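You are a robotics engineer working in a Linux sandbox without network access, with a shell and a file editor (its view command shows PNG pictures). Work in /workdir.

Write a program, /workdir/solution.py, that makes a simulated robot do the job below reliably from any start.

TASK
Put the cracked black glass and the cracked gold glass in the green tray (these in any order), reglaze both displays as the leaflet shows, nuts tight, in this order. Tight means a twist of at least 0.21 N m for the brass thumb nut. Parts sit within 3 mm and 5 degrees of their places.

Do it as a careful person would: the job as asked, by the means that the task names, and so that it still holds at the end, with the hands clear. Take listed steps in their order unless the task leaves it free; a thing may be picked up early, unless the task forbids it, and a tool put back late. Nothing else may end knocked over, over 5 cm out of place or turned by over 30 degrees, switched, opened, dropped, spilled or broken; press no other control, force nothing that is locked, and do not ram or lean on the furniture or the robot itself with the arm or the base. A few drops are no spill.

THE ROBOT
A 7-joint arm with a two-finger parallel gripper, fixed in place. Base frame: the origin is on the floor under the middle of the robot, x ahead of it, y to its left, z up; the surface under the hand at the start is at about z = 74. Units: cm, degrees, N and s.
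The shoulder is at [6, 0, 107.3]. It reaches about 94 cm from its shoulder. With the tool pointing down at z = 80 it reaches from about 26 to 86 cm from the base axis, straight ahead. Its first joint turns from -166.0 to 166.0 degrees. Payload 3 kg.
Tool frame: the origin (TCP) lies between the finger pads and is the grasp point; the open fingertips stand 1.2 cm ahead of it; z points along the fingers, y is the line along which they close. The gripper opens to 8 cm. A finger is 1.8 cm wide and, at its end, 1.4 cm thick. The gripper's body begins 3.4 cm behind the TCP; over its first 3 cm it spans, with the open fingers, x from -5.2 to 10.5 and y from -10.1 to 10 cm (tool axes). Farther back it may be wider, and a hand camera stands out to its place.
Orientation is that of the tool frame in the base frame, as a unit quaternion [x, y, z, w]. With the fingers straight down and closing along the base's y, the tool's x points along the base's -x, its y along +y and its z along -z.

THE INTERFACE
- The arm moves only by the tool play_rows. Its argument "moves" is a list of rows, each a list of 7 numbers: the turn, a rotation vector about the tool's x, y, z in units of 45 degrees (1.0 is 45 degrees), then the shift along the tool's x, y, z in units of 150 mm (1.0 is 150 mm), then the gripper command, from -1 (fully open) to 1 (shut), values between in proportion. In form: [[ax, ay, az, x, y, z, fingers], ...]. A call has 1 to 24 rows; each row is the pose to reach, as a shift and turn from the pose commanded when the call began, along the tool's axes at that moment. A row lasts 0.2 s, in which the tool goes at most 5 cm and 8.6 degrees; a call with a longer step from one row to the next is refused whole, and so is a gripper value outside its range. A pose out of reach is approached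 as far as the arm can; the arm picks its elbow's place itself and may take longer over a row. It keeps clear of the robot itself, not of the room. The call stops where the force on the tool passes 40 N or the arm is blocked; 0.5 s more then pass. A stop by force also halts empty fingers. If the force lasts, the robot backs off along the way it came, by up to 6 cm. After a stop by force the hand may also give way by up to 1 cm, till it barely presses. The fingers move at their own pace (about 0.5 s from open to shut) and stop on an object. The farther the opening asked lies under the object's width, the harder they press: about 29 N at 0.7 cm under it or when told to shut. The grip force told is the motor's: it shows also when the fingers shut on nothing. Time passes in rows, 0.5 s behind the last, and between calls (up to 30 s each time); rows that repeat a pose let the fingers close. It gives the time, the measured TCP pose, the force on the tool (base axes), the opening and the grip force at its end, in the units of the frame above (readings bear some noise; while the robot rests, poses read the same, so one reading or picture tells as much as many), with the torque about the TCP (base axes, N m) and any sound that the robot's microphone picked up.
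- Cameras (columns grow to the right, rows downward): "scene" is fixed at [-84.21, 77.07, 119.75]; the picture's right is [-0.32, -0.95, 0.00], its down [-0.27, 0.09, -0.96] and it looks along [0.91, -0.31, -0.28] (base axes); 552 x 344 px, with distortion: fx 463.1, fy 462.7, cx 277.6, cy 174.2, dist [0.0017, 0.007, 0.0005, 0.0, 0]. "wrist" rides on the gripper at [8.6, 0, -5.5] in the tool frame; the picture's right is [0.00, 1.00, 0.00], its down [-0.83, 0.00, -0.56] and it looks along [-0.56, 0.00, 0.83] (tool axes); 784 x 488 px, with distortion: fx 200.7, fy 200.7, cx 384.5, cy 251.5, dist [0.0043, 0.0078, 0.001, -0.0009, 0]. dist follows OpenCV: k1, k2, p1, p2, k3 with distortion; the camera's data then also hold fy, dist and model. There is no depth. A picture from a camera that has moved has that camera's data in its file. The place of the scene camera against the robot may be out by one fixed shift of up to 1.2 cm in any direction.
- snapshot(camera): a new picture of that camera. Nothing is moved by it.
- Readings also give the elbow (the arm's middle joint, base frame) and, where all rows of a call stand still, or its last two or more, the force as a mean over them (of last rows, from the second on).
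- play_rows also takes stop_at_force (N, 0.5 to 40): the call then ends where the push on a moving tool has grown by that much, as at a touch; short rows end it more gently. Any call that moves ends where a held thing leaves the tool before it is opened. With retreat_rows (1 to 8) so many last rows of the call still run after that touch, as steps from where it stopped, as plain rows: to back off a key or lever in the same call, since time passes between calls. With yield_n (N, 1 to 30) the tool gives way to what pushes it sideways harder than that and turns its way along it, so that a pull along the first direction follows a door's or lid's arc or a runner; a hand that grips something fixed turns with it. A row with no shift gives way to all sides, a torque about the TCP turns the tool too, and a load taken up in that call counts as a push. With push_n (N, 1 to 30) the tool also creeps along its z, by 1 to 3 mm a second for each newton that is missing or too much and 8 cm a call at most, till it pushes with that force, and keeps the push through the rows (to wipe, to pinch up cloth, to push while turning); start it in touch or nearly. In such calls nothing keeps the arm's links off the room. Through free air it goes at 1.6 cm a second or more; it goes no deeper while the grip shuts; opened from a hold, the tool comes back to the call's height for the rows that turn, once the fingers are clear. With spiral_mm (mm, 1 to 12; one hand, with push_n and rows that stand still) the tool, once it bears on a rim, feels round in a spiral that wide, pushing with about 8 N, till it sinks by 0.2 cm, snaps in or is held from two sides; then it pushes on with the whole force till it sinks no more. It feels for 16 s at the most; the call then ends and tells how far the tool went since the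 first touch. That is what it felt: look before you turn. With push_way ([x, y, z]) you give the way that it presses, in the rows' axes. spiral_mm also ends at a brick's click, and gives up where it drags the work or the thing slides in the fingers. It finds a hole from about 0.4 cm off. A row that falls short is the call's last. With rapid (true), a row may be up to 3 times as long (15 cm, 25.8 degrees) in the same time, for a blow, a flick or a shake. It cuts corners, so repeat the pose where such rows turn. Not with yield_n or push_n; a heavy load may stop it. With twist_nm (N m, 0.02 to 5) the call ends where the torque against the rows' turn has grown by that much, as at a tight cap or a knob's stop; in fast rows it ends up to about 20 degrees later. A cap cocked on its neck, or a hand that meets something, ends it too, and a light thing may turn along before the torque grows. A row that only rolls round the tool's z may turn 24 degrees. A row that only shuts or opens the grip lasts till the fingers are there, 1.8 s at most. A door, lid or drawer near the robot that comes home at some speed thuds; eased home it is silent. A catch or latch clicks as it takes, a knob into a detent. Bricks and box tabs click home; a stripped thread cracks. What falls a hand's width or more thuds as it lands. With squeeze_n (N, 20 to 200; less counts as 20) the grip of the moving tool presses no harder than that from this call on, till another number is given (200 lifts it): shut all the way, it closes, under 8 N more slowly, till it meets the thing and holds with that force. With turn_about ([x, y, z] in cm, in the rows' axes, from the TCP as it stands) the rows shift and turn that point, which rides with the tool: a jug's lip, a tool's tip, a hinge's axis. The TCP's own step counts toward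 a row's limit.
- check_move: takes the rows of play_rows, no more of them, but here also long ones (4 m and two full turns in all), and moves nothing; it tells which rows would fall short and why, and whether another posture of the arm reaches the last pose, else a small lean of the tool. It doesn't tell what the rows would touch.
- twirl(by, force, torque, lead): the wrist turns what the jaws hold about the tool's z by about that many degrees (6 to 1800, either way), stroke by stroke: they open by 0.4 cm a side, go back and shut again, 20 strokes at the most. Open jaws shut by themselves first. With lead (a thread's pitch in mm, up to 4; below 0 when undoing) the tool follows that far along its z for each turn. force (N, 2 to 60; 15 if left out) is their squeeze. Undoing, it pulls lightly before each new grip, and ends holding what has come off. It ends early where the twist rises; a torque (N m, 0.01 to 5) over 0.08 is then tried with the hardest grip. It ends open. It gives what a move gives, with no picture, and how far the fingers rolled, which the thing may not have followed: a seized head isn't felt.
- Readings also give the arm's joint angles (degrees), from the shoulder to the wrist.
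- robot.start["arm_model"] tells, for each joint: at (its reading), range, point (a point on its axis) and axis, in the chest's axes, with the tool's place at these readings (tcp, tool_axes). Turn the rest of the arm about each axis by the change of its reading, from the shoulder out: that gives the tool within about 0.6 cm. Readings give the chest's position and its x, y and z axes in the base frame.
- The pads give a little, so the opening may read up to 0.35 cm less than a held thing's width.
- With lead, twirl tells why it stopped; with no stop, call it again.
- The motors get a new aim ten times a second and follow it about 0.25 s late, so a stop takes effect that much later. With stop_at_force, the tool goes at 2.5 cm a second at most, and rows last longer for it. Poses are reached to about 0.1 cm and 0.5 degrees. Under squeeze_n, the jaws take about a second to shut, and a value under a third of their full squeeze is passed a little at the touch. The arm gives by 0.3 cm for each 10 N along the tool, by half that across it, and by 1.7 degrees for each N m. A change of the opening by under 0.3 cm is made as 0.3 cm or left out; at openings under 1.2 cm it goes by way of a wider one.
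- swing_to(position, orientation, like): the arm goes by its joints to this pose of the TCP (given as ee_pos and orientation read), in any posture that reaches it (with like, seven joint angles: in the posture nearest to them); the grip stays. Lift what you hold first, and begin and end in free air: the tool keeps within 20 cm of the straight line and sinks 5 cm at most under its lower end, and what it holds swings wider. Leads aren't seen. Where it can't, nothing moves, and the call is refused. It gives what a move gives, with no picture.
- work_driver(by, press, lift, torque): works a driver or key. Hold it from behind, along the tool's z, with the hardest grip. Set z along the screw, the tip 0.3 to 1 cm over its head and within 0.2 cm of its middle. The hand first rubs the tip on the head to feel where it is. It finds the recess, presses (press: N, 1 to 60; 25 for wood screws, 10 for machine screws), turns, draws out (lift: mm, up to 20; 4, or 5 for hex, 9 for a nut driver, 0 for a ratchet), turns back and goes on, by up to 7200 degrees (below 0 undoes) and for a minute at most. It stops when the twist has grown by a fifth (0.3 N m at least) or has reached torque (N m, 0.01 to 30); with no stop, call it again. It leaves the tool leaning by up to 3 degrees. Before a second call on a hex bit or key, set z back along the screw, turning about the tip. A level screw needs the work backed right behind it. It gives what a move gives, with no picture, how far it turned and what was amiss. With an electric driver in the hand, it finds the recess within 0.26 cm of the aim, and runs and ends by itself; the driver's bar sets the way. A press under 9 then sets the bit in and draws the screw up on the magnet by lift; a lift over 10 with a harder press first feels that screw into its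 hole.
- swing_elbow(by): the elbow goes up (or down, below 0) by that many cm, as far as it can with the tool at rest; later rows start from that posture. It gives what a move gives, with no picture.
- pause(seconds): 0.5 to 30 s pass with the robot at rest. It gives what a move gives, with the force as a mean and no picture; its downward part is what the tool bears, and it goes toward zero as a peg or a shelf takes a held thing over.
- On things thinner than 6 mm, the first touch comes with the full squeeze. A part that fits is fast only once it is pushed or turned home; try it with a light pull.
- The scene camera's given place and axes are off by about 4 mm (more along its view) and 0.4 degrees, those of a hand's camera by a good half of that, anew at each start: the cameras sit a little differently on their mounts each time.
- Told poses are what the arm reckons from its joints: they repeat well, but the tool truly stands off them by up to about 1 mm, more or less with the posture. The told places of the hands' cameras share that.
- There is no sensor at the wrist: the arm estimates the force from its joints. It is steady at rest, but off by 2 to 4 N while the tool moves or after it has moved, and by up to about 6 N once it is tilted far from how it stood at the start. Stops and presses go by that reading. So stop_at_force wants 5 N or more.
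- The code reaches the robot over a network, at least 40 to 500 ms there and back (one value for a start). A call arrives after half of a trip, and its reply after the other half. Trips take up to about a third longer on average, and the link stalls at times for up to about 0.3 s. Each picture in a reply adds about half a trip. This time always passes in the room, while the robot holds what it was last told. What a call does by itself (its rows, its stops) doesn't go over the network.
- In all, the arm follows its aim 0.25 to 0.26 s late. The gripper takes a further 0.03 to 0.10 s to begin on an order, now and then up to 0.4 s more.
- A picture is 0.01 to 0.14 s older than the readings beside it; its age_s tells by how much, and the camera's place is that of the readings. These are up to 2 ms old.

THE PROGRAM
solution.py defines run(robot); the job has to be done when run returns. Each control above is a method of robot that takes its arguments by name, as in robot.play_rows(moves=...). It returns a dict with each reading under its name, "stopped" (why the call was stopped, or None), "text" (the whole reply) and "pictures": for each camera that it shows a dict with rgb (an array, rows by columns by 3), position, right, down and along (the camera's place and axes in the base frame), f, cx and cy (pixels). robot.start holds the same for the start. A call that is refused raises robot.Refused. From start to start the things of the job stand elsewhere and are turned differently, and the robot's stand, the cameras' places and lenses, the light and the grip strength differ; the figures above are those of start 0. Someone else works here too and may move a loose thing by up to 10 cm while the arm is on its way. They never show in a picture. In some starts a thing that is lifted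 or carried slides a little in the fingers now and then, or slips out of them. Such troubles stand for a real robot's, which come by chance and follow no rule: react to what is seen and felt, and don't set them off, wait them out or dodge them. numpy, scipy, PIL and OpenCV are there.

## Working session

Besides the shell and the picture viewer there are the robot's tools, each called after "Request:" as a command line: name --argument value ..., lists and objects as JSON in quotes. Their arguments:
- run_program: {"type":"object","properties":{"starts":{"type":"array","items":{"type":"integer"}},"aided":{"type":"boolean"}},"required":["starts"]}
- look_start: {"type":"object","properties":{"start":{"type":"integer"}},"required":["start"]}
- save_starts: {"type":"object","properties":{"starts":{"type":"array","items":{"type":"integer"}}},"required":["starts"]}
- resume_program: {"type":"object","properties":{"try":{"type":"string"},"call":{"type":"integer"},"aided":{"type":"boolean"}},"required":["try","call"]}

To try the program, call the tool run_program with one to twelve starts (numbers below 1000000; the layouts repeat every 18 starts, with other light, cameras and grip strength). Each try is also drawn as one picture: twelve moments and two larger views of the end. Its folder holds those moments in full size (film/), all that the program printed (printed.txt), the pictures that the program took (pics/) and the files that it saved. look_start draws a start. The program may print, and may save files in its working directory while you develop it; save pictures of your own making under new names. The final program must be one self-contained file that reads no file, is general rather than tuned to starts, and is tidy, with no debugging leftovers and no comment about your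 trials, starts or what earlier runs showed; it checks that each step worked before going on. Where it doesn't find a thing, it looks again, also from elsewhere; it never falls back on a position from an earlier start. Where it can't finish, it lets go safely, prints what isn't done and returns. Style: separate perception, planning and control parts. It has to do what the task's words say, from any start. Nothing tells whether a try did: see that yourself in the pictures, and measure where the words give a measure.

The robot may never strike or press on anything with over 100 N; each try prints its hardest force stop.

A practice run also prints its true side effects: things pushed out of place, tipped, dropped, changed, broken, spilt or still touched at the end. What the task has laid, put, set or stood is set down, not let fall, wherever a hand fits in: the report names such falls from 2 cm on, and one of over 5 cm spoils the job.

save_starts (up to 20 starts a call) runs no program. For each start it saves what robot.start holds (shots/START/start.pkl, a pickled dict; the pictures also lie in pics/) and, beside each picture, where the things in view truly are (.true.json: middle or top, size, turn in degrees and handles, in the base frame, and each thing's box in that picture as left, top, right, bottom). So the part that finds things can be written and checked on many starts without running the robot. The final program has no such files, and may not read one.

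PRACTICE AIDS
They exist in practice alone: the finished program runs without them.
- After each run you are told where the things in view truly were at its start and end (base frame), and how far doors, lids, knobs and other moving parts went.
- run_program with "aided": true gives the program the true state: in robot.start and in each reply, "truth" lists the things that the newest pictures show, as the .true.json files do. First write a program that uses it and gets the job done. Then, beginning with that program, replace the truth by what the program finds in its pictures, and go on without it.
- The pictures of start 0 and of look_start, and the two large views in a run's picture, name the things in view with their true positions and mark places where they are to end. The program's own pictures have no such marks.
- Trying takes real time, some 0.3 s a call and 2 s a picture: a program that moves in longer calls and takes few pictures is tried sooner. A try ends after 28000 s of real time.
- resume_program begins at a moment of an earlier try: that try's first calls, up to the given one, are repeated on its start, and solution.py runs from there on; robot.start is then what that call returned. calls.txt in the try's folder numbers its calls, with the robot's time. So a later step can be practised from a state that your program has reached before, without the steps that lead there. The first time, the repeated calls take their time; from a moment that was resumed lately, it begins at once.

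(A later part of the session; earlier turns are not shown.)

```bash
cd /workdir && cat src/d_planning.py
```

```text
# ============================================================================
# Planning
# ============================================================================

POINTING_DOWN = motion([0, 0, 0, 0, 180, 0])
FINGERTIPS = 1.2                  # ahead of the TCP
WRIST_TURN = (-108.0, 203.0)      # the tool's heading, counted from the arm's own direction
WRIST_BEHIND, WRIST_ASIDE, WRIST_REACH = 20.7, 8.8, 71.2
HAND = np.vstack([grid((-3.3, 3.3), (-10.1, 10.1), -3.4, 1.5), grid((-5.2, 10.5), (-3, 3), -3.4, 1.5)])
LEANS = (0, 6, 12, 18, 24, 30, -6, -12, -18)
RELEASE_GAP = 0.3                 # between each finger and a part that is let go
HIGHEST_RELEASE = 1.3             # over a seat, where the fingers cannot go lower
LONGEST_DRAG = 12
FREE_BENCH = (-45, -20), (38, 30)                 # its corners in the mould's frame
QUARTER_TURN = (-25, 62)          # the leans of the tool between which a nut is turned on a pedestal
WHEEL_HEIGHTS = NUT_WHEEL / 2, NUT.grip.span / 2, NUT_WHEEL / 2 + NUT_BOSS     # upside down, on edge, upright


def tool_pose(x, y, z, heading, pitch=0.0, roll=0.0):
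    """The tool pointing down, with its camera looking towards `heading`."""
    return pose(x, y, z, heading) @ motion([0, 0, 0, roll, pitch, 0]) @ POINTING_DOWN


def heading_of(tool):
    return yaw_of(tool @ POINTING_DOWN)


def at_height(frame, z):
    return raised(frame, z - frame[2, 3])


class Kinematics:
    """What the arm can reach, and the way between two poses that its wrist allows."""

    def __init__(self, start):
        self.shoulder = np.add(start["chest position"], start["arm_model"]["point"][0])

    def bearing(self, tool):
        wrist = tool[:3, 3] - WRIST_BEHIND * tool[:3, 2] - self.shoulder
        return np.degrees(np.arctan2(wrist[1], wrist[0]))

    def wrist_turn(self, tool, near=np.mean(WRIST_TURN)):
        return near + wrap(heading_of(tool) - self.bearing(tool) - near)

    def slack(self, tool):
        """How many cm the arm could stretch or fold farther; below 0 if a pose is out of reach."""
        to_flange = tool[:3, 3] - WRIST_BEHIND * tool[:3, 2] - self.shoulder
        axial = to_flange @ tool[:3, 2]
        radial = np.sqrt(to_flange @ to_flange - axial ** 2) - WRIST_ASIDE
        return min(WRIST_REACH - np.hypot(axial, radial), radial - 15)

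    def reaches(self, tool):
        return self.slack(tool) > 0 and WRIST_TURN[0] < self.wrist_turn(tool) < WRIST_TURN[1]

    def strain(self, tool):
        """A cost for a pose near the arm's limits; infinite if it, or the way down to it, is out of reach."""
        if not (self.reaches(tool) and self.reaches(raised(tool, 6))):
            return np.inf
        turn = self.wrist_turn(tool)
        return abs(turn - 20) / 60 + 0.5 * max(turn - 185, 0) + 8 * max(1.0 - self.slack(tool), 0)

    def path(self, start, wrist_turn, targets, stride):
        """Poses along straight lines through the targets, at most `stride` cm apart."""
        def numbers(tool, turn):
            lean = tool[:3, :3] @ tool_pose(0, 0, 0, heading_of(tool))[:3, :3].T
            return np.r_[tool[:3, 3], Rotation.from_matrix(lean).as_rotvec(degrees=True),
                         self.bearing(tool) + turn]

        waypoints = [numbers(start, self.wrist_turn(start, wrist_turn))]
        for target in targets:
            turn = self.wrist_turn(target, wrist_turn)
            if abs(turn - wrist_turn) > 20:
                turn = self.wrist_turn(target)
            wrist_turn, change = turn, numbers(target, turn) - waypoints[-1]
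            count = max(1, int(np.ceil(max(np.linalg.norm(change[:3]) / stride,
                                           np.hypot(np.linalg.norm(change[3:6]), change[6]) / 7.5))))
            strides = np.r_[0.35, 0.7, np.ones(count - 1), 0.7, 0.35] if count > 2 else np.ones(count)
            waypoints += list(waypoints[-1] + np.outer(np.cumsum(strides) / strides.sum(), change))
        return [motion(w[:6]) @ tool_pose(0, 0, 0, w[6]) for w in waypoints[1:]]


class Relief:
    """The top faces of all that the hand must not touch, over a level floor."""

    def __init__(self, bodies, floor):
        frames = np.array([place @ middle for place, faces in bodies for middle, _ in faces]).reshape(-1, 4, 4)
        frames[:, :3, 2] = (0, 0, 1)
        self.inverses = np.linalg.inv(frames)
        self.halves = np.array([halves for _, faces in bodies for _, halves in faces]).reshape(-1, 2)
        self.floor = floor

    def clearances(self, points, margin=0.0):
        """How far each point can sink before it meets a face that is widened by a margin."""
        local = self.inverses[:, :3, :3] @ points.T + self.inverses[:, :3, 3:]
        over = (abs(local[:, :2]) < self.halves[..., None] + margin).all(1)
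        return np.minimum(local[:, 2].min(0, where=over, initial=np.inf), points[:, 2] - self.floor)

    def room(self, points, margin=0.0):
        return self.clearances(points, margin).min(initial=np.inf)

    def bed(self, kind, frame):
        """The pose in which a part comes to rest on what lies under it."""
        room = self.clearances(transform(frame, kind.underside))
        under = room > -0.35
        if not under.any():
            return frame
        plane = np.c_[np.ones(under.sum()), kind.underside[under, :2]]
        sink, along_x, along_y = linprog([-1, 0, 0], plane, room[under], bounds=[(-9, 9), (-1, 1), (-1, 1)]).x
        return raised(frame, -sink) @ motion([0, 0, 0, *np.degrees([-along_y, along_x]), 0])

    def slide(self, kind, frame, way):
        """The poses of a part, cm by cm, as it is dragged till it is stopped; and whether it grazes anything."""
        core = (abs(kind.underside[:, :2]) < np.array(kind.size[:2]) / 2 - 0.5).all(1)
        for _ in range(LONGEST_DRAG):
            points = transform(frame, kind.underside)
            free = self.clearances(points) > -0.15
            if any(self.room(points[free & core] + [*share * way, 0]) < -0.15 for share in (0.25, 0.5, 0.75, 1)):
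                return
            frame = self.bed(kind, pose(*way) @ frame)
            yield frame, self.room(transform(frame, kind.underside), 0.25) < -0.35


def finger_points(narrowest, widest):
    """Points on the undersides of the fingers as they move between two openings."""
    back = widest / 2 + 1.4
    finger = np.vstack([grid((-0.9, 0.9), (narrowest / 2, back), FINGERTIPS, 0.45),
                        grid((-1.1, 1.1), (back, back + 1.5), -0.8, 0.6)])
    return np.vstack([finger, finger * [1, -1, 1]])


@dataclass(eq=False)
class Part:
    kind: Kind
    pose: np.ndarray
    hold: np.ndarray = None       # its pose in the tool's frame, while it is in the hand
    host: "Part" = None           # the tray or the mould, once it is in its place there
    misses: list = field(default_factory=list)    # tool poses at which it could not be taken
    drags: list = field(default_factory=list)     # directions in which it has been dragged

    def tool_for(self, goal, height=0.0):
        """The pose of the tool that holds it this high over a goal."""
        return raised(goal, height) @ np.linalg.inv(self.hold)


@dataclass
class Seat:
    """Where a part is to end, and how it gets there."""
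    host: Part                    # the tray or the mould
    place: np.ndarray             # in the frame of the host
    guided: float                 # the height over the seat from which guides surround it
    slack: tuple = (0.3, 0.27)    # how far its corners may end off: sideways and upwards
    studded: bool = False         # whether the way down over studs may have to be felt for
    walled: bool = False          # whether a part can be led in along a wall
    symmetry: float = 360.0       # the turn after which any part lies as well in it

    @property
    def pose(self):
        return self.host.pose @ self.place

    def poses(self, kind):
        return [self.pose @ pose(yaw=turn) for turn in np.arange(0, 360, min(kind.symmetry, self.symmetry))]

    def nearest(self, kind, frame):
        return min(self.poses(kind), key=lambda goal: kind.displacement(goal, frame))

    def holds(self, kind, frame, lift=0.0):
        """Whether a part at this pose is in the seat, or no more than `lift` over it."""
        goal = self.nearest(kind, frame)
        rise = kind.rise(goal, frame)
        return (kind.upright and kind.displacement(goal, frame) < self.slack[0]
                and -0.6 < rise.min() and rise.max() < self.slack[1] + lift)


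class TraySeat(Seat):
    def holds(self, kind, frame, lift=0.0):
        """Whether a part lies anywhere inside the tray."""
        corners = transform(np.linalg.solve(self.host.pose, frame), kind.corners)
        return (abs(corners) < (TRAY.size[0] / 2, TRAY.size[1] / 2, 2.0 + lift)).all()


@dataclass
class Grasp:
    tool: np.ndarray              # in the part's frame
    opening: float                # of the fingers on their way down
    roll: float                   # by which the fingers will turn the part as they shut
    release: np.ndarray           # the pose of the tool as it lets go
    cost: float


@dataclass
class Stroke:
    """The fingertips bear on a part and move sideways, to bring it where it can be taken."""
    tool: np.ndarray              # as they touch it
    opening: float
    shift: np.ndarray


class Planner:
    """Chooses how the hand goes about a part, given what lies round it."""

    def __init__(self, relief, mould, kinematics):
        self.relief, self.mould, self.kinematics = relief, mould, kinematics

    def awkwardness(self, tool):
        """A cost for a hand that is near the arm's limits, or far out from where the bench is known to be free."""
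        overhang = np.linalg.norm(transform(tool, HAND) - self.mould[:3, 3], axis=1).max() - 30
        return self.kinematics.strain(tool) + 0.5 * max(overhang, 0)

    def shortfall(self, tool, span, gap, clearance):
        """How far the tool has to stay over a pose for open fingers to keep clear, and what that costs."""
        hand = self.relief.room(transform(tool, HAND), 0.8) - 0.5
        fingers = [self.relief.room(transform(tool, finger_points(span + 2 * margin, span + 2 * gap)), margin)
                   for margin in (0.08, 0.4)]
        needed, wanted = (max(0.0, clearance - min(room, hand)) for room in fingers)
        return needed, 10 * needed + 8 * min(wanted - needed, 1.0)

    def release(self, kind, tool):
        """How far over a pose the tool lets go, and what that costs."""
        height, cost = self.shortfall(tool, kind.grip.span, RELEASE_GAP, 0.1)
        return height, cost + self.kinematics.strain(tool) if height < HIGHEST_RELEASE else np.inf

    def goal(self, part, goals):
        """Of equally good poses for a part in the hand, the one that the arm suits best, or None."""
        costs = [self.release(part.kind, part.tool_for(goal))[1] for goal in goals]
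        return goals[np.argmin(costs)] if np.isfinite(min(costs)) else None

    def grasp(self, part, goals, least=np.inf):
        """The best way, under a cost of `least`, to hold a part both where it lies and at a goal; or None.

        The fingers go as deep as there is room for, so that a part may slide in them and still be held.
        For a thin part they bear lightly on what it lies on.
        """
        kind, best = part.kind, None
        grip, thickness = kind.grip, kind.size[2]
        clearance = min(0.15, thickness - 0.4)
        goals = tipped(kind, part.pose) if kind.tipping else goals
        for roll, lean, offset, heading in product(grip.rolls, LEANS, grip.offsets, grip.headings):
            cost = (1.5 if lean < 0 else 1.0) * abs(lean) + 1.5 * abs(roll) + 0.5 * offset ** 2 - 0.4 * offset
            if cost >= least:
                continue
            tool = (part.pose @ pose(yaw=heading) @ tool_pose(offset, 0, grip.tips, 0, lean)
                    @ motion([0, 0, 0, roll, 0, 0]) @ pose(z=-FINGERTIPS))
            cost += self.awkwardness(tool)
            cost += 10 * sum(np.linalg.norm(step_between(miss, tool)) < 4 for miss in part.misses)
            if cost >= least:
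                continue
            leaning, rolling = abs(np.sin(np.radians([lean, roll])))
            span = grip.span + thickness * rolling
            options = [(*self.shortfall(tool, span, gap, clearance), gap) for gap in (0.7, 0.45, 0.25)]
            rise, crowding, gap = min(options, key=lambda option: option[1] - 5 * option[2])
            if grip.tips + rise - clearance - 0.9 * leaning + span / 2 * rolling > 0.65 * thickness:
                continue
            cost += crowding + 5 * (0.7 - gap)
            held = np.linalg.solve(part.pose, raised(tool, rise))
            squared = held @ motion([0, 0, 0, -roll, 0, 0])
            for goal in goals:
                height, extra = self.release(kind, goal @ squared) if cost < least else (0, np.inf)
                if cost + extra < least:
                    least = cost + extra
                    best = Grasp(held, span + 2 * gap, roll, raised(goal @ squared, height), least)
        return best

    def drag(self, part, goals):
        """The stroke that drags a part to where it lies flat and is easy to take, or None."""
        kind, best, least = part.kind, None, 90.0
        for way in map(unit, yaw_of(part.pose) + np.arange(0, 360, 22.5)):
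            outlay = 12 * sum(way @ tried > 0.8 for tried in part.drags) - 20 * way @ part.pose[:2, 2]
            frames, costs = [part.pose], [np.inf]
            for frame, grazes in self.relief.slide(kind, part.pose, way):
                frames.append(frame)
                outlay += 1.5 + 5 * grazes
                if outlay >= least or not self.on_free_bench(frame):
                    break
                grasp = tilt_of(frame) < 3 and self.grasp(Part(kind, frame), goals, least - outlay)
                costs.append(grasp.cost if grasp else np.inf)
                total = outlay + min(max(costs[-margin:]) + 12 * (3 - margin) for margin in (1, 2, 3))
                if total < least:
                    stroke = self.stroke(kind, frames)
                    if stroke is None:
                        break
                    best, least = stroke, total
        return best

    def on_free_bench(self, frame):
        place = np.linalg.solve(self.mould, frame)[:2, 3]
        return (place > FREE_BENCH[0]).all() and (place < FREE_BENCH[1]).all()

    def stroke(self, kind, frames):
        """How the hand follows the top of a part through some poses without meeting anything, or None."""
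        opening, slope = kind.grip.span / 2 - 0.7, frames[0][:2, 2]
        tops = [transform(frame, (0, 0, kind.size[2])) for frame in frames]
        ways = [[tool_pose(x, y, z + FINGERTIPS, heading) for x, y, z in tops] for heading in range(0, 360, 15)]
        costs = [max(map(self.awkwardness, (tools[0], tools[-1]))) + 20 * abs(slope @ tools[0][:2, 1])
                 + sum(self.shortfall(tool, opening, 0, 0)[1] for tool in tools) if self.clear(tools, opening)
                 else np.inf for tools in ways]
        tools = ways[np.argmin(costs)]
        return Stroke(tools[0], opening, tops[-1][:2] - tops[0][:2]) if np.isfinite(min(costs)) else None

    def clear(self, tools, opening):
        return all(self.shortfall(tool, opening, 0, 0)[0] == 0 for tool in tools)

    def turning_places(self, pedestals):
        """The poses on some pedestals at which the hand can lean far over; the best first."""
        def cost(place):
            tools = [leaning_tool(place, lean, height)
                     for lean, low in zip(QUARTER_TURN, WHEEL_HEIGHTS[::2]) for height in (low, 3)]
            wrist = transform(tools[2], box((-7, 7), (-7, 7), (-10, -18, -28)))
            outwards = abs(wrap(yaw_of(place) - self.kinematics.bearing(tools[0])))
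            if (outwards > 115 or not all(map(self.kinematics.reaches, tools)) or self.relief.room(wrist) < 0
                    or any(self.shortfall(tool, NUT.grip.span, 0.5, 0)[0] > 0 for tool in tools)):
                return np.inf
            return self.awkwardness(tools[0]) + abs(outwards - 80) / 20

        places = [top @ pose(yaw=yaw) for top in pedestals for yaw in range(0, 360, 15)]
        costs = [cost(place) for place in places]
        return [places[k] for k in np.argsort(costs) if np.isfinite(costs[k])]


def stand_in(part):
    """The part itself, or for a bar that stands on edge a level part of the shape that it then has."""
    if part.kind is not BAR or tilt_of(part.pose) < ON_EDGE:
        return part
    x, y, z = transform(part.pose, (0, 0, BAR.size[2] / 2))
    frame = pose(x, y, z - BAR.size[1] / 2, np.degrees(np.arctan2(part.pose[1, 0], part.pose[0, 0])))
    return replace(part, kind=TEETH_UP if part.pose[2, 1] > 0 else TEETH_DOWN, pose=frame)


def tipped(kind, frame):
    """The poses of a standing part that is tipped over either of its long edges."""
    edges = {side: pose(0, side * kind.size[1] / 2) for side in (1, -1)}
    return [frame @ edge @ motion([0, 0, 0, -side * kind.tipping, 0, 0]) @ np.linalg.inv(edge)
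            for side, edge in edges.items()]


def leaning_tool(place, lean, height):
    """The tool with its fingertips this high over a place, leaning towards the place's heading."""
    return place @ tool_pose(0, 0, height, 0, lean) @ pose(z=-FINGERTIPS - 0.05)


def slanted_way(kind, goal, rim, end):
    """Poses that dip one end of a flat part into its pocket, push it to the wall and level the part."""
    pivot = pose(0, end * kind.size[1] / 2)
    return [goal @ pose(0, end * y, rim + z) @ pivot @ motion([0, 0, 0, -end * slant, 0, 0]) @ np.linalg.inv(pivot)
            for y, z, slant in ((-0.2, 0.3, 3), (-0.2, -0.3, 3), (0.13, -0.3, 3), (0.13, -0.3, 0))]


def nudge(caught):
    """How far to aim off a seat, in its axes, after a part was caught at these poses against it."""
    pattern = [(0, 0), (0, 0), (1, 0), (-1, 0), (0, 0), (0, 1), (0, -1), (1, 1), (-1, -1)]
    downhill = sum(p[:2, 2] / np.linalg.norm(p[:2, 2]) for p in caught if tilt_of(p) > 1.2)
    return 0.06 * (np.clip(downhill, -2, 2) + np.array(pattern[len(caught) % len(pattern)]))


def pocket(near_bar, far_bar, x, z):
    """The middle of the pocket between two guide bars that face each other."""
    near, far = transform(near_bar, (x, 0.2, 0)), transform(far_bar, (-x, 0.2, 0))
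    along = far - near
    return pose(*(near + far)[:2] / 2, z, np.degrees(np.arctan2(-along[0], along[1])))
```

```bash
cd /workdir && sed -n 1,330p src/e_control.py
```

```text
# ============================================================================
# Control
# ============================================================================

class Unfinished(Exception):
    """A step of the job cannot be done."""


class Arm:
    """Moves the tool to poses in the base frame and takes pictures with its camera.

    Each move returns why the robot stopped early, or None.
    """
    WIDEST = 8.0

    def __init__(self, robot):
        self.robot = robot
        self.reading = robot.start
        self.kinematics = Kinematics(robot.start)
        self.calibration = Calibration()
        self.mount = np.linalg.solve(self.tool, camera_pose(robot.start["pictures"]["wrist"]))
        self.asked_opening = self.WIDEST
        self.aim = self.tool      # the pose that the robot was last told; its rows count from there

    @property
    def tool(self):
        turn = Rotation.from_quat(self.reading["orientation"]).as_rotvec(degrees=True)
        return motion(np.r_[self.reading["ee_pos"], turn])

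    @property
    def opening(self):
        return self.reading["grip_width"]

    def play(self, poses, **options):
        fingers = 1 - 2 * self.asked_opening / self.WIDEST
        for first in range(0, len(poses), 24):
            batch = poses[first:first + 24]
            steps = [step_between(self.aim, p) for p in batch]
            rows = [[*map(float, s[3:] / 45), *map(float, s[:3] / 15), float(fingers)] for s in steps]
            self.reading = self.robot.play_rows(moves=rows, **options)
            lag = step_between(batch[-1], self.tool)
            shift, turn = np.linalg.norm(lag.reshape(2, 3), axis=1)
            followed = shift < 0.14 and turn < 0.7 and not self.reading["stopped"]
            self.aim = batch[-1] @ motion(0.3 * lag) if followed else self.tool
            if self.reading["stopped"] or shift > 1.5 or turn > 3:
                return self.reading["stopped"] or "the arm fell short"
        return None

    def route(self, *targets, stride=4.5):
        return self.kinematics.path(self.tool, -self.reading["joint angles"][6], targets, stride)

    def move(self, *targets, stride=4.5):
        poses = self.route(*targets, stride=stride)
        return self.play(poses + poses[-1:] * 2)

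    def travel(self, target, ceiling, stride=4.5):
        """Go up to the height `ceiling`, across, and gently down to a pose."""
        start = self.tool
        over = at_height(target, max(ceiling, target[2, 3]))
        if apart(start, target) < 1.5 and np.linalg.norm(step_between(start, target)[3:]) < 8:
            return self.move(at_height(target, max(start[2, 3], target[2, 3])), target, stride=1.5)
        stopped = self.move(at_height(start, max(ceiling, start[2, 3])), over, stride=stride)
        return stopped or (self.move(target, stride=1.5) if over[2, 3] > target[2, 3] else None)

    def settle(self, target):
        """Take out what is left of the way to a pose, in hops too long for the motors to ignore."""
        for _ in range(3):
            error = step_between(self.tool, target)
            if np.linalg.norm(error[:3]) < 0.04 and np.linalg.norm(error[3:]) < 0.2:
                break
            stopped = self.move(raised(target, 0.3), raised(target, 0.3), target, stride=1.0)
            if stopped:
                return stopped
        return None

    def lower(self, target, force=7.0, stride=0.24):
        """Go slowly to a pose just below; a touch ends the move."""
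        start = self.tool
        step = step_between(start, target)
        count = max(1, int(np.linalg.norm(step[:3]) / stride))
        poses = [start @ motion(step * k / count) for k in range(1, count + 1)]
        return self.play(poses + [target] * 2, stop_at_force=force)

    def feel_way_down(self):
        """Press lightly and circle, till what is held finds its studs and sinks."""
        return self.play([self.aim] * 3, push_n=6, spiral_mm=2, push_way=[float(-z) for z in self.tool[2, :3]])

    def rub(self, shift):
        """Move sideways while pressing lightly down."""
        return self.play([pose(*shift * k / 24) @ self.aim for k in range(1, 25)], push_n=6)

    def lift(self, height):
        return self.move(raised(self.tool, height), stride=1.0)

    def set_opening(self, opening):
        self.asked_opening = float(np.clip(opening, 0, self.WIDEST))
        return self.play([self.aim] * 3)

    def twirl(self, angle, squeeze, torque, pitch):
        self.reading = self.robot.twirl(by=float(angle), force=squeeze, torque=torque, lead=10 * pitch)
        self.aim, self.asked_opening = self.tool, self.opening
        return self.reading["stopped"]

    def squeeze(self, force):
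        """Shut the jaws with a force, as far as they are strong enough."""
        self.asked_opening = 0.0
        self.play([self.aim] * 8, squeeze_n=force)
        corrected = force * force / max(self.reading["gripper_force"], 1.0)
        self.play([self.aim] * 5, squeeze_n=float(min(corrected, 200)))

    def resists_turning(self, force):
        """Turn a many-sided thing; returns whether it stays while the jaws ride up over its corners."""
        start, opening = self.tool, self.asked_opening
        self.squeeze(force)
        readings = [self.opening]
        for angle in range(5, 70, 5):
            if self.play([start @ pose(yaw=angle)] * 3):
                break
            readings.append(self.opening)
        self.set_opening(opening)
        return max(readings - np.minimum.accumulate(readings)) > 0.045

    def look(self):
        shot = self.robot.snapshot(camera="wrist")["pictures"]["wrist"]
        picture = Picture(shot, self.calibration, self.tool @ self.mount)
        picture.cover_gripper(self.tool, self.opening)
        return picture


# How far a pose may be off, in the part's axes: lying flat at a known height, lying anyhow, after a fall.
FLAT = (0.5, 0.5, 0.04, 0.1, 0.1, 3.0)
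ANYHOW = (0.5, 0.5, 0.3, 3.0, 3.0, 3.0)
FALLEN = (1.0, 1.0, 1.0, 12.0, 12.0, 6.0)
CONVINCING, CERTAIN = 0.5, 0.65   # merits of a sighting that is believed, and of one that ends a search


class Bench:
    """What is known of the things on the bench; carries the camera round to find out."""
    # Tool poses in the mould's frame, as the arguments of tool_pose.
    CALIBRATION_VIEWS = [(0, 3, 14, 90), (-10, 4, 12, 90), (-3, 0, 11, 180), (-6, 0, 15, 180, 22),
                         (10, 4, 12, 90), (3, 0, 11, 5), (0, 7, 14, 90, 25),
                         (-5, 3, 13, 90, 0, 22), (5, 3, 13, 90, 0, -22)]
    SURVEYS = [[(28, -8, 24, 90), (0, -8, 24, 90), (-30, -8, 24, 90)],
               [(-36, 0, 20, 110), (-20, -14, 20, 70), (-12, 5, 20, 90),
                (12, 5, 20, 90), (16, -14, 20, 110), (28, 0, 20, 70)]]
    EXTENT = (54, 33)             # of the bench round the mould
    LOOSE_KINDS = (TRAY, NEW_GLASS, PAD, GOLD_GLASS, BAR, NUT, PLATE, BLACK_GLASS)

    def __init__(self, arm):
        self.arm = arm
        self.fixture = Part(MOULD, pose())
        self.leaflets = []
        self.pedestals = []       # the tops of those on which flat parts are supplied
        self.parts = []

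    @property
    def mould(self):
        return self.fixture.pose

    @property
    def surface(self):
        return self.mould @ pose(z=-BASE_HEIGHT)

    def relief(self, without=None, floor=0.0):
        bodies = [(leaflet, LEAFLET.faces) for leaflet in self.leaflets] + [(top, REST) for top in self.pedestals]
        bodies += [(first @ pose(side * REST_PITCH / 2), REST_LINK)
                   for first, second in combinations(self.pedestals, 2) for side in (1, -1)
                   if apart(first @ pose(side * REST_PITCH), second) < 1.2]
        bodies += [part.kind.body(part.pose) for part in [self.fixture, *self.parts]
                   if part is not without and part.hold is None]
        return Relief(bodies, self.surface[2, 3] + floor)

    def planner(self, without=None):
        return Planner(self.relief(without), self.mould, self.arm.kinematics)

    @property
    def load(self):
        """The part in the hand, or None."""
        return next((part for part in self.parts if part.hold is not None), None)

    def go_to(self, target):
        """Bring the tool to a pose, over all that lies on the way, and no higher than that takes."""
        arm, load = self.arm, self.load
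        riders = [finger_points(*sorted([arm.opening, arm.asked_opening])), HAND + [0, 0, 0.5]]
        if load:
            riders.append(transform(load.hold, grid(*load.kind.ranges, -0.6, 1.5)))
        relief, riders = self.relief(floor=TALLEST_PART), np.vstack(riders)
        route = [arm.tool, *arm.route(at_height(target, arm.tool[2, 3]), stride=1.5)]
        room = min(relief.room(transform(tool, riders), 1.0) for tool in route)
        return arm.travel(target, arm.tool[2, 3] - room + (0.6 if load else 1.5), 3.0 if load else 4.5)

    def look(self):
        """A picture in which what the hand holds is disregarded."""
        picture, load = self.arm.look(), self.load
        if load:
            picture.cover(transform(self.arm.tool @ load.hold, load.kind.corners))
        return picture

    def view(self, tool):
        """A picture from a pose, or as near to it as the arm reaches."""
        inwards = (self.arm.kinematics.shoulder - tool[:3, 3]) * [1, 1, 0]
        for share in np.arange(0, 0.4, 0.03):
            nearer = pose(*share * inwards) @ tool
            if self.arm.kinematics.reaches(nearer):
                self.go_to(nearer)
                break
        return self.look()

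    def views_of(self, place, stands=((-4, 90), (4, 90))):
        """Pictures of a place and what is round it, each from so far to its side and with such a heading."""
        x, y, _ = np.linalg.solve(self.mould, place)[:3, 3]
        return [self.view(self.mould @ tool_pose(np.clip(x, -45, 28) + side, np.clip(y + 1, -19, 14), 13, heading))
                for side, heading in stands]

    def survey(self, views):
        return [self.view(self.mould @ tool_pose(*view)) for view in views]

    def under(self, place):
        """The spot of the bench under a pose."""
        return self.surface @ pose(*np.linalg.solve(self.mould, place)[:2, 3])

    def find_mould(self):
        """Find the mould and calibrate the wrist camera on it."""
        for picture in self.distant_pictures():
            score, guess = search(EMPTY_MOULD, [picture], pose(30, 0, BENCH_HEIGHT + BASE_HEIGHT),
                                  (55, 80), count=1, scale=2.0)[0]
            if score < 0.3:
                continue
            self.fixture.pose = guess
            self.arm.move(at_height(self.arm.tool, max(self.arm.tool[2, 3], guess[2, 3] + 24)))
            sightings = detect(EMPTY_MOULD, [self.view(guess @ tool_pose(0, 3, 22, 90))], guess, (10, 10),
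                               (0, -3, 3), (1, 1, 1, 0.01, 0.01, 3))
            if not sightings or sightings[0].merit < 0.4:
                continue
            self.fixture.pose = levelled(sightings[0].pose)
            sighting = calibrate(self.arm.calibration, self.survey(self.CALIBRATION_VIEWS), self.mould)
            if sighting.support > 0.6:
                self.fixture.pose = sighting.pose
                return
        raise Unfinished("the bonding mould was not found")

    def distant_pictures(self):
        yield self.arm.look()
        yield Picture(self.arm.robot.start["pictures"]["scene"], Calibration())
        for bearing in (30, -30, 80, -80):
            self.arm.travel(pose(yaw=bearing) @ tool_pose(42, 0, BENCH_HEIGHT + 34, 0), BENCH_HEIGHT + 34)
            yield self.arm.look()

    def take_stock(self):
        pictures = self.survey(self.SURVEYS[0])
        matches = search(LEAFLET, pictures, self.surface @ pose(-15, 25), (70, 12),
                         turns=np.arange(-21, 22, 1.5), count=6, scale=2.0)
        for score, leaflet in matches:
            if score > 0.25 and all(apart(leaflet, other) > 36 for other in self.leaflets):
                self.leaflets.append(fit(LEAFLET, leaflet, pictures, (0.01, 0.5, 0.01, 0.01, 0.01, 2)).pose)
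        for kind in self.LOOSE_KINDS:
            sightings = detect(kind, pictures, self.surface, self.EXTENT, (kind.height,), FLAT)
            for sighting in self.unexplained(sightings, pictures, CONVINCING)[:kind.count]:
                self.enter(kind, sighting.pose)

    def enter(self, kind, frame):
        """Add a part to the stock, and with it what it is supplied on."""
        part = Part(kind, frame)
        self.parts.append(part)
        supplied = at_height(levelled(frame), self.surface[2, 3] + kind.height)
        if abs(kind.rise(frame, supplied)).max() < 0.6:
            part.pose = supplied
            if kind in (GOLD_GLASS, BLACK_GLASS):
                self.enter(DISPLAY, supplied @ DISPLAY_UNDER_GLASS)
            elif kind.height:
                self.pedestals.append(supplied)
        return part

    def unexplained(self, sightings, pictures, least_merit, sought=None):
        """The sightings that lie in free space and that no known part accounts for; the best first."""
        def buried(sighting):
            bodies = [(leaflet, LEAFLET.faces) for leaflet in self.leaflets]
            bodies += [(self.mould, MOULD.faces[:1])] if sighting.kind.grip else []
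            return Relief(bodies, self.surface[2, 3]).room(transform(sighting.pose, sighting.kind.corners), -0.7) < -1

        def accounts_for(part, sighting):
            return (sighting.kind.grip and apart(sighting.pose, part.pose) < 0.6 * min(sighting.kind.size[:2])
                    and fit(part.kind, part.pose, pictures, FLAT, WIDELY).merit > sighting.merit - 0.1)

        known = [part for part in self.parts if part.kind.grip and part is not sought and part.hold is None]
        return [s for s in sorted(sightings, key=lambda s: -s.merit)
                if s.merit > least_merit and not buried(s) and not any(accounts_for(part, s) for part in known)]

    def recognise(self, kind, pictures, area, extent, least_merit, sought):
        """Sightings of a part, however it may lie."""
        sightings = detect(kind, pictures, area, extent, (kind.height,), FLAT)
        for posture in postures(kind) if kind.grip else ():
            sightings += detect(posture, pictures, area, extent, range(5), FALLEN, posture.tumbles)
        return self.unexplained(sightings, pictures, least_merit, sought)

    def searches(self, near):
        """Pictures, with the area that they cover: round the pose `near` first, then all over the bench."""
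        if near is not None:
            yield self.views_of(near), self.under(near), (15, 15)
        for views in self.SURVEYS:
            yield self.survey(views), self.surface, self.EXTENT

    def look_for(self, kind, near=None, sought=None):
        """A sighting of a part of a kind, confirmed from three sides."""
        examined, sightings = [], []
        for pictures, area, extent in self.searches(near):
            hints = self.recognise(kind, pictures, area, extent, 0.6 * CONVINCING, sought)
            for hint in islice((h for h in hints if all(apart(h.pose, place) > 2 for place in examined)), 3):
                examined.append(hint.pose)
                close = self.views_of(hint.pose, ((0, 150), (0, 90), (0, 30)))
                sightings += self.recognise(kind, close, self.under(hint.pose), (4, 4), CONVINCING, sought)
                if any(sighting.merit > CERTAIN for sighting in sightings):
                    return max(sightings, key=lambda s: s.merit)
        if sightings:
            return max(sightings, key=lambda s: s.merit)
        raise Unfinished(f"the {kind.name} was not found")

    def find(self, kind, near):
        """The waiting part of a kind that lies nearest to a pose."""
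        waiting = [part for part in self.parts if part.kind is kind and not part.host]
        if waiting:
            return min(waiting, key=lambda part: apart(part.pose, near))
        sighting = self.look_for(kind)
        return self.enter(sighting.kind, sighting.pose)

    def find_again(self, part):
        sighting = self.look_for(part.kind, part.pose, part)
        part.kind, part.pose = sighting.kind, sighting.pose
```

```bash
cd /workdir && sed -n 331,612p src/e_control.py; cat src/f_job.py
```

```text
    def refresh(self, part, pictures):
        """Correct the pose of a part that is in view; returns by how much, or None if it is not there."""
        guess, spread = self.relief(part).bed(part.kind, part.pose), FLAT
        if tilt_of(guess) > 1 or abs(part.kind.rise(part.pose, guess)).max() > 0.35:
            guess, spread = part.pose, ANYHOW
        sighting = max((fit(kind, guess, pictures, spread, WIDELY) for kind in postures(part.kind)),
                       key=lambda s: s.merit + 0.05 * (s.kind is part.kind))
        if sighting.merit < 0.8 * CONVINCING:
            return None
        change = np.linalg.norm(step_between(part.pose, sighting.pose)[:3])
        part.kind, part.pose = sighting.kind, sighting.pose
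        return change

    def has_moved(self, host, picture):
        """Whether a picture tells against where the tray or the mould is thought to stand."""
        sighting = fit(host.kind, host.pose, [picture], FLAT, WIDELY)
        return sighting.support < 0.17 or host.kind.displacement(host.pose, sighting.pose) > 0.5

    def locate(self, host):
        """Measure anew where the tray or the mould stands; what lies in it goes along."""
        guess = host.pose
        for _ in range(2):
            sighting = fit(host.kind, guess, self.views_of(guess), FLAT, WIDELY)
            if sighting.merit > 0.9 * CONVINCING:
                guess = sighting.pose
                break
            guess = self.look_for(host.kind, guess).pose
        if host.kind.displacement(host.pose, guess) > 0.1:
            change = at_height(levelled(guess), host.pose[2, 3]) @ np.linalg.inv(host.pose)
            for part in [host] + [part for part in self.parts if part.host is host]:
                part.pose = change @ part.pose


class Handler:
    """Picks parts up and sets them down, looking before and after each move that counts."""

    def __init__(self, arm, bench):
        self.arm, self.bench = arm, bench
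        self.taken_at = None      # the pose of the part in the hand, and the tool's, as it was taken

    def transfer(self, part, seat):
        """Bring a part to its seat, from wherever it lies or falls."""
        bench = self.bench
        for attempt in range(12):
            if (part.kind.upright and self.pick(part, seat.poses(part.kind))
                    and self.place(part, seat) and self.check(part, seat)):
                break
            self.put_back()
            bench.find_again(part)
            bench.locate(seat.host)
            if not seat.holds(part.kind, part.pose):
                self.make_ready(part, seat)
            elif attempt or not bench.planner(part).grasp(part, seat.poses(part.kind)):
                break
        else:
            raise Unfinished(f"the {part.kind.name} could not be brought into its place")
        part.host = seat.host
        return part

    def make_ready(self, part, seat):
        """Shift or turn a stray part till it lies so that it can be taken."""
        for _ in range(5):
            planner, stray = self.bench.planner(part), stand_in(part)
            goals = seat.poses(part.kind) if part.kind.upright else planner.turning_places(self.bench.pedestals)[:1]
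            grasp = planner.grasp(stray, goals)
            if grasp is None or len(part.misses) > 2:
                stroke = planner.drag(stray, goals)
                if stroke is None:
                    return
                self.shove(part, stroke)
            elif stray.kind.tipping:
                self.tip([(stray.pose @ grasp.tool, grasp.release)], stray.kind.grip.span)
            elif part.kind.upright:
                return
            elif self.pick(part, goals):
                self.turn_over(part, goals[0])
            self.bench.find_again(part)

    def shove(self, part, stroke):
        arm = self.arm
        arm.asked_opening = stroke.opening
        if not self.bench.go_to(raised(stroke.tool, 2.5)):
            arm.lower(raised(stroke.tool, -0.5), force=5, stride=0.12)
            arm.rub(stroke.shift)
            part.pose = pose(*stroke.shift) @ part.pose
        arm.lift(4)
        part.drags.append(stroke.shift / np.linalg.norm(stroke.shift))
        part.misses.clear()

    def tip(self, turns, span):
        """Turn a part where it lies, each time from a pose of the tool at which it is gripped to one of letting go."""
        arm = self.arm
        arm.asked_opening = span + 1.0
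        self.bench.go_to(raised(turns[0][0], 2.5))
        for start, end in turns:
            if not (arm.move(raised(start, 0.3), stride=1.0) or arm.lower(start)):
                arm.set_opening(span - 0.8)
                if abs(arm.opening - span) < 0.45 and not arm.move(raised(start, 0.8), raised(end, 0.8)):
                    arm.lower(end, stride=0.12)
            arm.set_opening(span + 1.0)
        arm.move(raised(arm.tool, 4), tool_pose(*raised(arm.tool, 7)[:3, 3], heading_of(arm.tool)))

    def turn_over(self, nut, place):
        """Set the nut in the hand on a pedestal and turn it upright there, in two quarter turns."""
        if not (self.measure_hold(nut) and self.set_down(nut, nut.tool_for(place))):
            return
        if self.bench.refresh(nut, [self.arm.look()]) is not None and not nut.kind.upright:
            place, (back, forth) = at_height(levelled(nut.pose), place[2, 3]), QUARTER_TURN
            self.tip([(leaning_tool(place, back, before), leaning_tool(place, forth, after))
                      for before, after in zip(WHEEL_HEIGHTS, WHEEL_HEIGHTS[1:])], nut.kind.grip.span)

    def pick(self, part, goals):
        """Take a part so that it can be set down at one of the goals; returns whether it is in the hand."""
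        arm, bench, grip = self.arm, self.bench, part.kind.grip
        grasp, picture = self.approach(part, goals)
        if grasp is None:
            return False
        tool = part.pose @ grasp.tool
        over = raised(tool, 0.5 + part.kind.size[2] - min(grip.tips, 0))
        if not (arm.move(over, stride=1.0) or arm.settle(over)):
            arm.lower(tool, force=10, stride=0.14)
        change = bench.refresh(part, [picture, arm.look()])
        part.misses.append(tool)
        if change is None or change > 0.35 or arm.tool[2, 3] > tool[2, 3] + 0.45:
            arm.lift(4)
            return False
        arm.set_opening(grip.span - 0.8)
        if abs(arm.opening - grip.span) > 0.45:
            self.let_go(part)
            return False
        self.taken_at = part.pose, arm.tool
        contact = arm.tool @ pose(z=0.8)
        part.hold = pose(z=0.8) @ motion([0, 0, 0, grasp.roll, 0, 0]) @ np.linalg.solve(contact, part.pose)
        part.hold[1, 3] = 0.0
        arm.lift(1)
        if self.holds(part):
            part.misses.clear()
        return part.hold is not None

    def approach(self, part, goals):
        """Bring the open fingers over a part; returns the grasp and the picture that confirms it."""
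        arm, bench, kind = self.arm, self.bench, part.kind
        for _ in range(4):
            grasp = bench.planner(part).grasp(part, goals)
            if grasp is None:
                break
            arm.asked_opening = grasp.opening
            if bench.go_to(raised(part.pose @ grasp.tool, 3.5 - min(kind.grip.tips, 0))):
                part.misses.append(part.pose @ grasp.tool)
                break
            picture = arm.look()
            change = bench.refresh(part, [picture])
            if change is None or part.kind is not kind:
                break
            if change < 0.3:
                return grasp, picture
        return None, None

    def holds(self, part):
        """Whether the part is still between the fingers; if not, it is taken to lie under them."""
        if part.hold is not None:
            part.pose = self.arm.tool @ part.hold
        if self.arm.opening < part.kind.grip.span - 0.5:
            part.hold = None
        return part.hold is not None

    def measure_hold(self, part):
        """See how the part sits in the fingers now; returns whether it still does."""
        if not self.holds(part):
            return False
        tool = self.arm.tool
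        contact = pose(*transform(tool, (0, 0, 0.4)), heading_of(tool))
        sighting = track(part.kind, part.pose, [self.arm.look()], contact)
        if sighting.merit > 0.6 * CONVINCING:
            part.hold, part.pose = np.linalg.solve(tool, sighting.pose), sighting.pose
        return True

    def carry(self, part, seat):
        """Bring the part in the hand over its seat; returns the pose it is to take there, or None."""
        bench = self.bench
        for located in (False, True):
            goal = bench.planner().goal(part, seat.poses(part.kind))
            if goal is None:
                return None
            bench.go_to(part.tool_for(goal, seat.guided + 2.0))
            if not self.measure_hold(part):
                return None
            if located or not bench.has_moved(seat.host, bench.look()):
                return goal
            bench.locate(seat.host)

    def place(self, part, seat):
        """Bring the part in the hand into its seat and let go of it; returns whether that was done."""
        arm = self.arm
        goal = self.carry(part, seat)
        if goal is None:
            return False
        caught = []
        for _ in range(12):
            aim = goal @ pose(*nudge(caught))
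            if not self.hover(part, aim, max(seat.guided, self.drop(part, aim)) + 0.3):
                return False
            drop = self.drop(part, aim)
            if drop > HIGHEST_RELEASE:
                return False
            if caught and seat.walled and drop < seat.guided - 0.3:
                self.lead_in(part, aim, seat.guided)
            arm.lower(part.tool_for(aim, drop))
            if seat.studded and self.holds(part) and part.pose[2, 3] > aim[2, 3] + drop + 0.25:
                arm.feel_way_down()
            if not self.measure_hold(part):
                return False
            if not seat.holds(part.kind, part.pose, drop + 0.06):
                caught.append(np.linalg.solve(goal, part.pose))
            elif drop < seat.guided or part.kind.displacement(goal, part.pose) < 0.3 * seat.slack[0]:
                self.let_go(part)
                return True
            arm.lift(max(goal[2, 3] + seat.guided + 0.6 - part.pose[2, 3], 0.6))
        return False

    def drop(self, part, goal):
        """How far over its goal the part is when the fingers can go no lower."""
        return self.bench.planner().release(part.kind, part.tool_for(goal))[0]

    def hover(self, part, goal, height):
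        """Hold the part exactly over a pose, by what the camera sees of it."""
        self.arm.move(part.tool_for(goal, height), stride=1.0)
        for _ in range(3):
            if not self.measure_hold(part):
                return False
            target = part.tool_for(goal, height)
            correction = np.linalg.norm(step_between(self.arm.tool, target)[:3])
            self.arm.settle(target)
            if correction < 0.2:
                break
        return self.holds(part)

    def lead_in(self, part, goal, rim):
        """Bring a flat part into a tight pocket, the end nearer to the fingers first."""
        end = np.copysign(1, np.linalg.inv(part.hold)[1, 3])
        over, dipped, pushed, level = map(part.tool_for, slanted_way(part.kind, goal, rim, end))
        if not (self.arm.move(over, stride=1.0) or self.arm.lower(dipped)):
            self.arm.move(pushed, level, stride=0.25)

    def let_go(self, part):
        self.arm.set_opening(max(self.arm.opening, part.kind.grip.span + 2 * RELEASE_GAP))
        part.hold = None
        self.arm.lift(4)

    def set_down(self, part, tool):
        """Let go of the part in the hand at a pose of the tool; returns whether it got that far."""
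        self.bench.go_to(raised(tool, 2.5))
        if not self.holds(part):
            return False
        self.arm.lower(tool, stride=0.14)
        self.holds(part)
        self.let_go(part)
        return True

    def put_back(self):
        """Set what is in the hand down where it was taken from."""
        part = self.bench.load
        if part and self.holds(part):
            origin, tool = self.taken_at
            shift = origin[:2, 3] - (tool @ part.hold)[:2, 3]
            self.set_down(part, pose(*shift) @ tool)

    def check(self, part, seat):
        """Whether a part that was let go lies in its seat."""
        arm, bench = self.arm, self.bench
        pictures, aside = [arm.look()], raised(arm.tool @ motion([1.5, 2.0, 0, 0, 0, 0]), 3)
        if bench.has_moved(seat.host, pictures[0]):
            bench.locate(seat.host)
        for last in (False, True):
            sighting = fit(part.kind, at_height(part.pose, seat.pose[2, 3]), pictures, ANYHOW)
            if sighting.merit > 0.8 * CONVINCING and seat.holds(part.kind, sighting.pose):
                part.pose = sighting.pose
                return True
            if not last:
                pictures.append(bench.view(aside))
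        return False


# ============================================================================
# The job
# ============================================================================

DISPLAY_Z, GLASS_Z, PAD_Z, PLATE_Z = 0.58, 0.78, 0.98, 1.45
PLATE_TOP = PLATE_Z + 0.8
NUT_Z = STUD_TOP - 0.5            # where a nut is let go, just over the start of the thread
THREAD_PITCH = 0.125
TIGHTENING_TORQUE = 0.35          # N m; well over the 0.21 asked for, as the arm's sense of it is rough
RUNNING_SQUEEZE = 20              # N
TIGHTENING_SQUEEZE = 32           # N; the jaws ride over a nut's corners at about 0.012 N m for each N


class Job:
    def __init__(self, robot):
        self.arm = Arm(robot)
        self.bench = Bench(self.arm)
        self.handler = Handler(self.arm, self.bench)
        self.bars, self.nuts = [], []
        self.steps = [("find the mould and the parts", self.get_ready),
                      ("put the cracked glasses in the tray", self.scrap_glasses),
                      ("lay the displays on their beds", self.lay_displays),
                      ("set the guide bars on their dowels", self.set_bars),
                      ("lay the new glasses", self.lay_glasses),
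                      ("lay the press pads", self.lay_pads),
                      ("set the press plate over the studs", self.set_plate),
                      ("put the nuts on the studs", self.start_nuts),
                      ("tighten the nuts", self.tighten_nuts)]

    def install(self, kind, place, guides_top, **options):
        """Bring a part of a kind to its place in the mould."""
        seat = Seat(self.bench.fixture, place, guides_top - place[2, 3], **options)
        return self.handler.transfer(self.bench.find(kind, seat.pose), seat)

    def get_ready(self):
        self.bench.find_mould()
        self.bench.take_stock()

    def scrap_glasses(self):
        bench = self.bench
        tray = bench.find(TRAY, bench.mould)
        bench.locate(tray)
        for kind, x in ((GOLD_GLASS, 1.5), (BLACK_GLASS, -1.5)):
            seat = TraySeat(tray, pose(x, 0, 0.6), 2.0, (2.0, 1.2), symmetry=180)
            self.handler.transfer(bench.find(kind, bench.mould), seat)

    def lay_displays(self):
        for x in (BED_X, -BED_X):
            self.install(DISPLAY, pose(x, 0, DISPLAY_Z), PIN_TOP, slack=(0.3, 0.16))

    def set_bars(self):
        self.bars = [self.install(BAR, pose(0, y, 0, yaw), DOWEL_TOP) for y, yaw in ((-BAR_Y, 0), (BAR_Y, 180))]

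    def fill_pockets(self, kind, z):
        for x in (BED_X, -BED_X):
            near, far = (np.linalg.solve(self.bench.mould, bar.pose) for bar in self.bars)
            self.install(kind, pocket(near, far, x, z), BAR.size[2], walled=True)

    def lay_glasses(self):
        self.fill_pockets(NEW_GLASS, GLASS_Z)

    def lay_pads(self):
        self.fill_pockets(PAD, PAD_Z)

    def set_plate(self):
        self.install(PLATE, pose(z=PLATE_Z), STUD_TOP, slack=(0.5, 0.35), studded=True)

    def start_nuts(self):
        for x in (STUD_X, -STUD_X):
            self.bench.locate(self.bench.fixture)
            self.nuts.append(self.install(NUT, pose(x, 0, NUT_Z), STUD_TOP, slack=(1.2, 0.3), studded=True))

    def straddle(self, nut):
        """Bring the open fingers round a nut on its stud; returns how far it stands over the plate."""
        arm, bench = self.arm, self.bench
        arm.set_opening(NUT.grip.span + 1.4)
        if apart(arm.tool, nut.pose) > 1:
            bench.locate(bench.fixture)
        stud = bench.mould @ pose(np.sign(np.linalg.solve(bench.mould, nut.pose)[0, 3]) * STUD_X)
        above = tool_pose(*stud[:2, 3], stud[2, 3] + STUD_TOP + 3, 0)
        above = tool_pose(*above[:3, 3], arm.kinematics.bearing(above) + 70)
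        bench.go_to(above)
        picture = arm.look()
        guesses = [stud @ pose(z=z, yaw=yaw) for z in np.arange(PLATE_TOP, NUT_Z, 0.3) for yaw in (0, 15)]
        sighting = max((fit(NUT, guess, [picture], (0.02, 0.02, 0.5, 0.3, 0.3, 8)) for guess in guesses),
                       key=lambda s: s.merit)
        if sighting.merit < 0.6 * CONVINCING:
            return None
        nut.pose = sighting.pose
        tool = at_height(above, nut.pose[2, 3] + 0.45 + FINGERTIPS)
        arm.settle(raised(tool, 0.5))
        arm.lower(tool)
        return nut.pose[2, 3] - stud[2, 3] - PLATE_TOP

    def gap_under(self, nut):
        for _ in range(3):
            gap = self.straddle(nut)
            if gap is not None:
                return gap
            self.bench.locate(self.bench.fixture)
        raise Unfinished("a nut is not seen on its stud")

    def tighten_nuts(self):
        """Run both nuts down to the plate, then tighten them by turns till neither gives any more."""
        arm = self.arm
        for nut in self.nuts:
            for _ in range(8):
                way = self.gap_under(nut) - 0.05
                angle = min(360 * way / THREAD_PITCH, 900)
                if way < 0.04 or arm.twirl(angle, RUNNING_SQUEEZE, TIGHTENING_TORQUE, THREAD_PITCH):
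                    break
        firm = 0
        for nut in self.nuts[::-1] * 9:
            self.gap_under(nut)
            arm.twirl(150, TIGHTENING_SQUEEZE, TIGHTENING_TORQUE, THREAD_PITCH)
            firm = firm + 1 if self.gap_under(nut) < 0.3 and arm.resists_turning(TIGHTENING_SQUEEZE) else 0
            if firm == 3:
                return
        raise Unfinished("the nuts do not come tight")

    def withdraw(self):
        self.handler.put_back()
        self.arm.set_opening(max(self.arm.asked_opening, self.arm.opening + 0.6))
        self.arm.lift(10)


def run(robot):
    job = Job(robot)
    for index, (_, step) in enumerate(job.steps):
        try:
            step()
        except (Unfinished, robot.Refused) as trouble:
            print(f"Stopped: {trouble}. Not done: " + "; ".join(name for name, _ in job.steps[index:]) + ".")
            break
    else:
        print("Both displays are reglazed and the nuts are tight.")
    job.withdraw()
```

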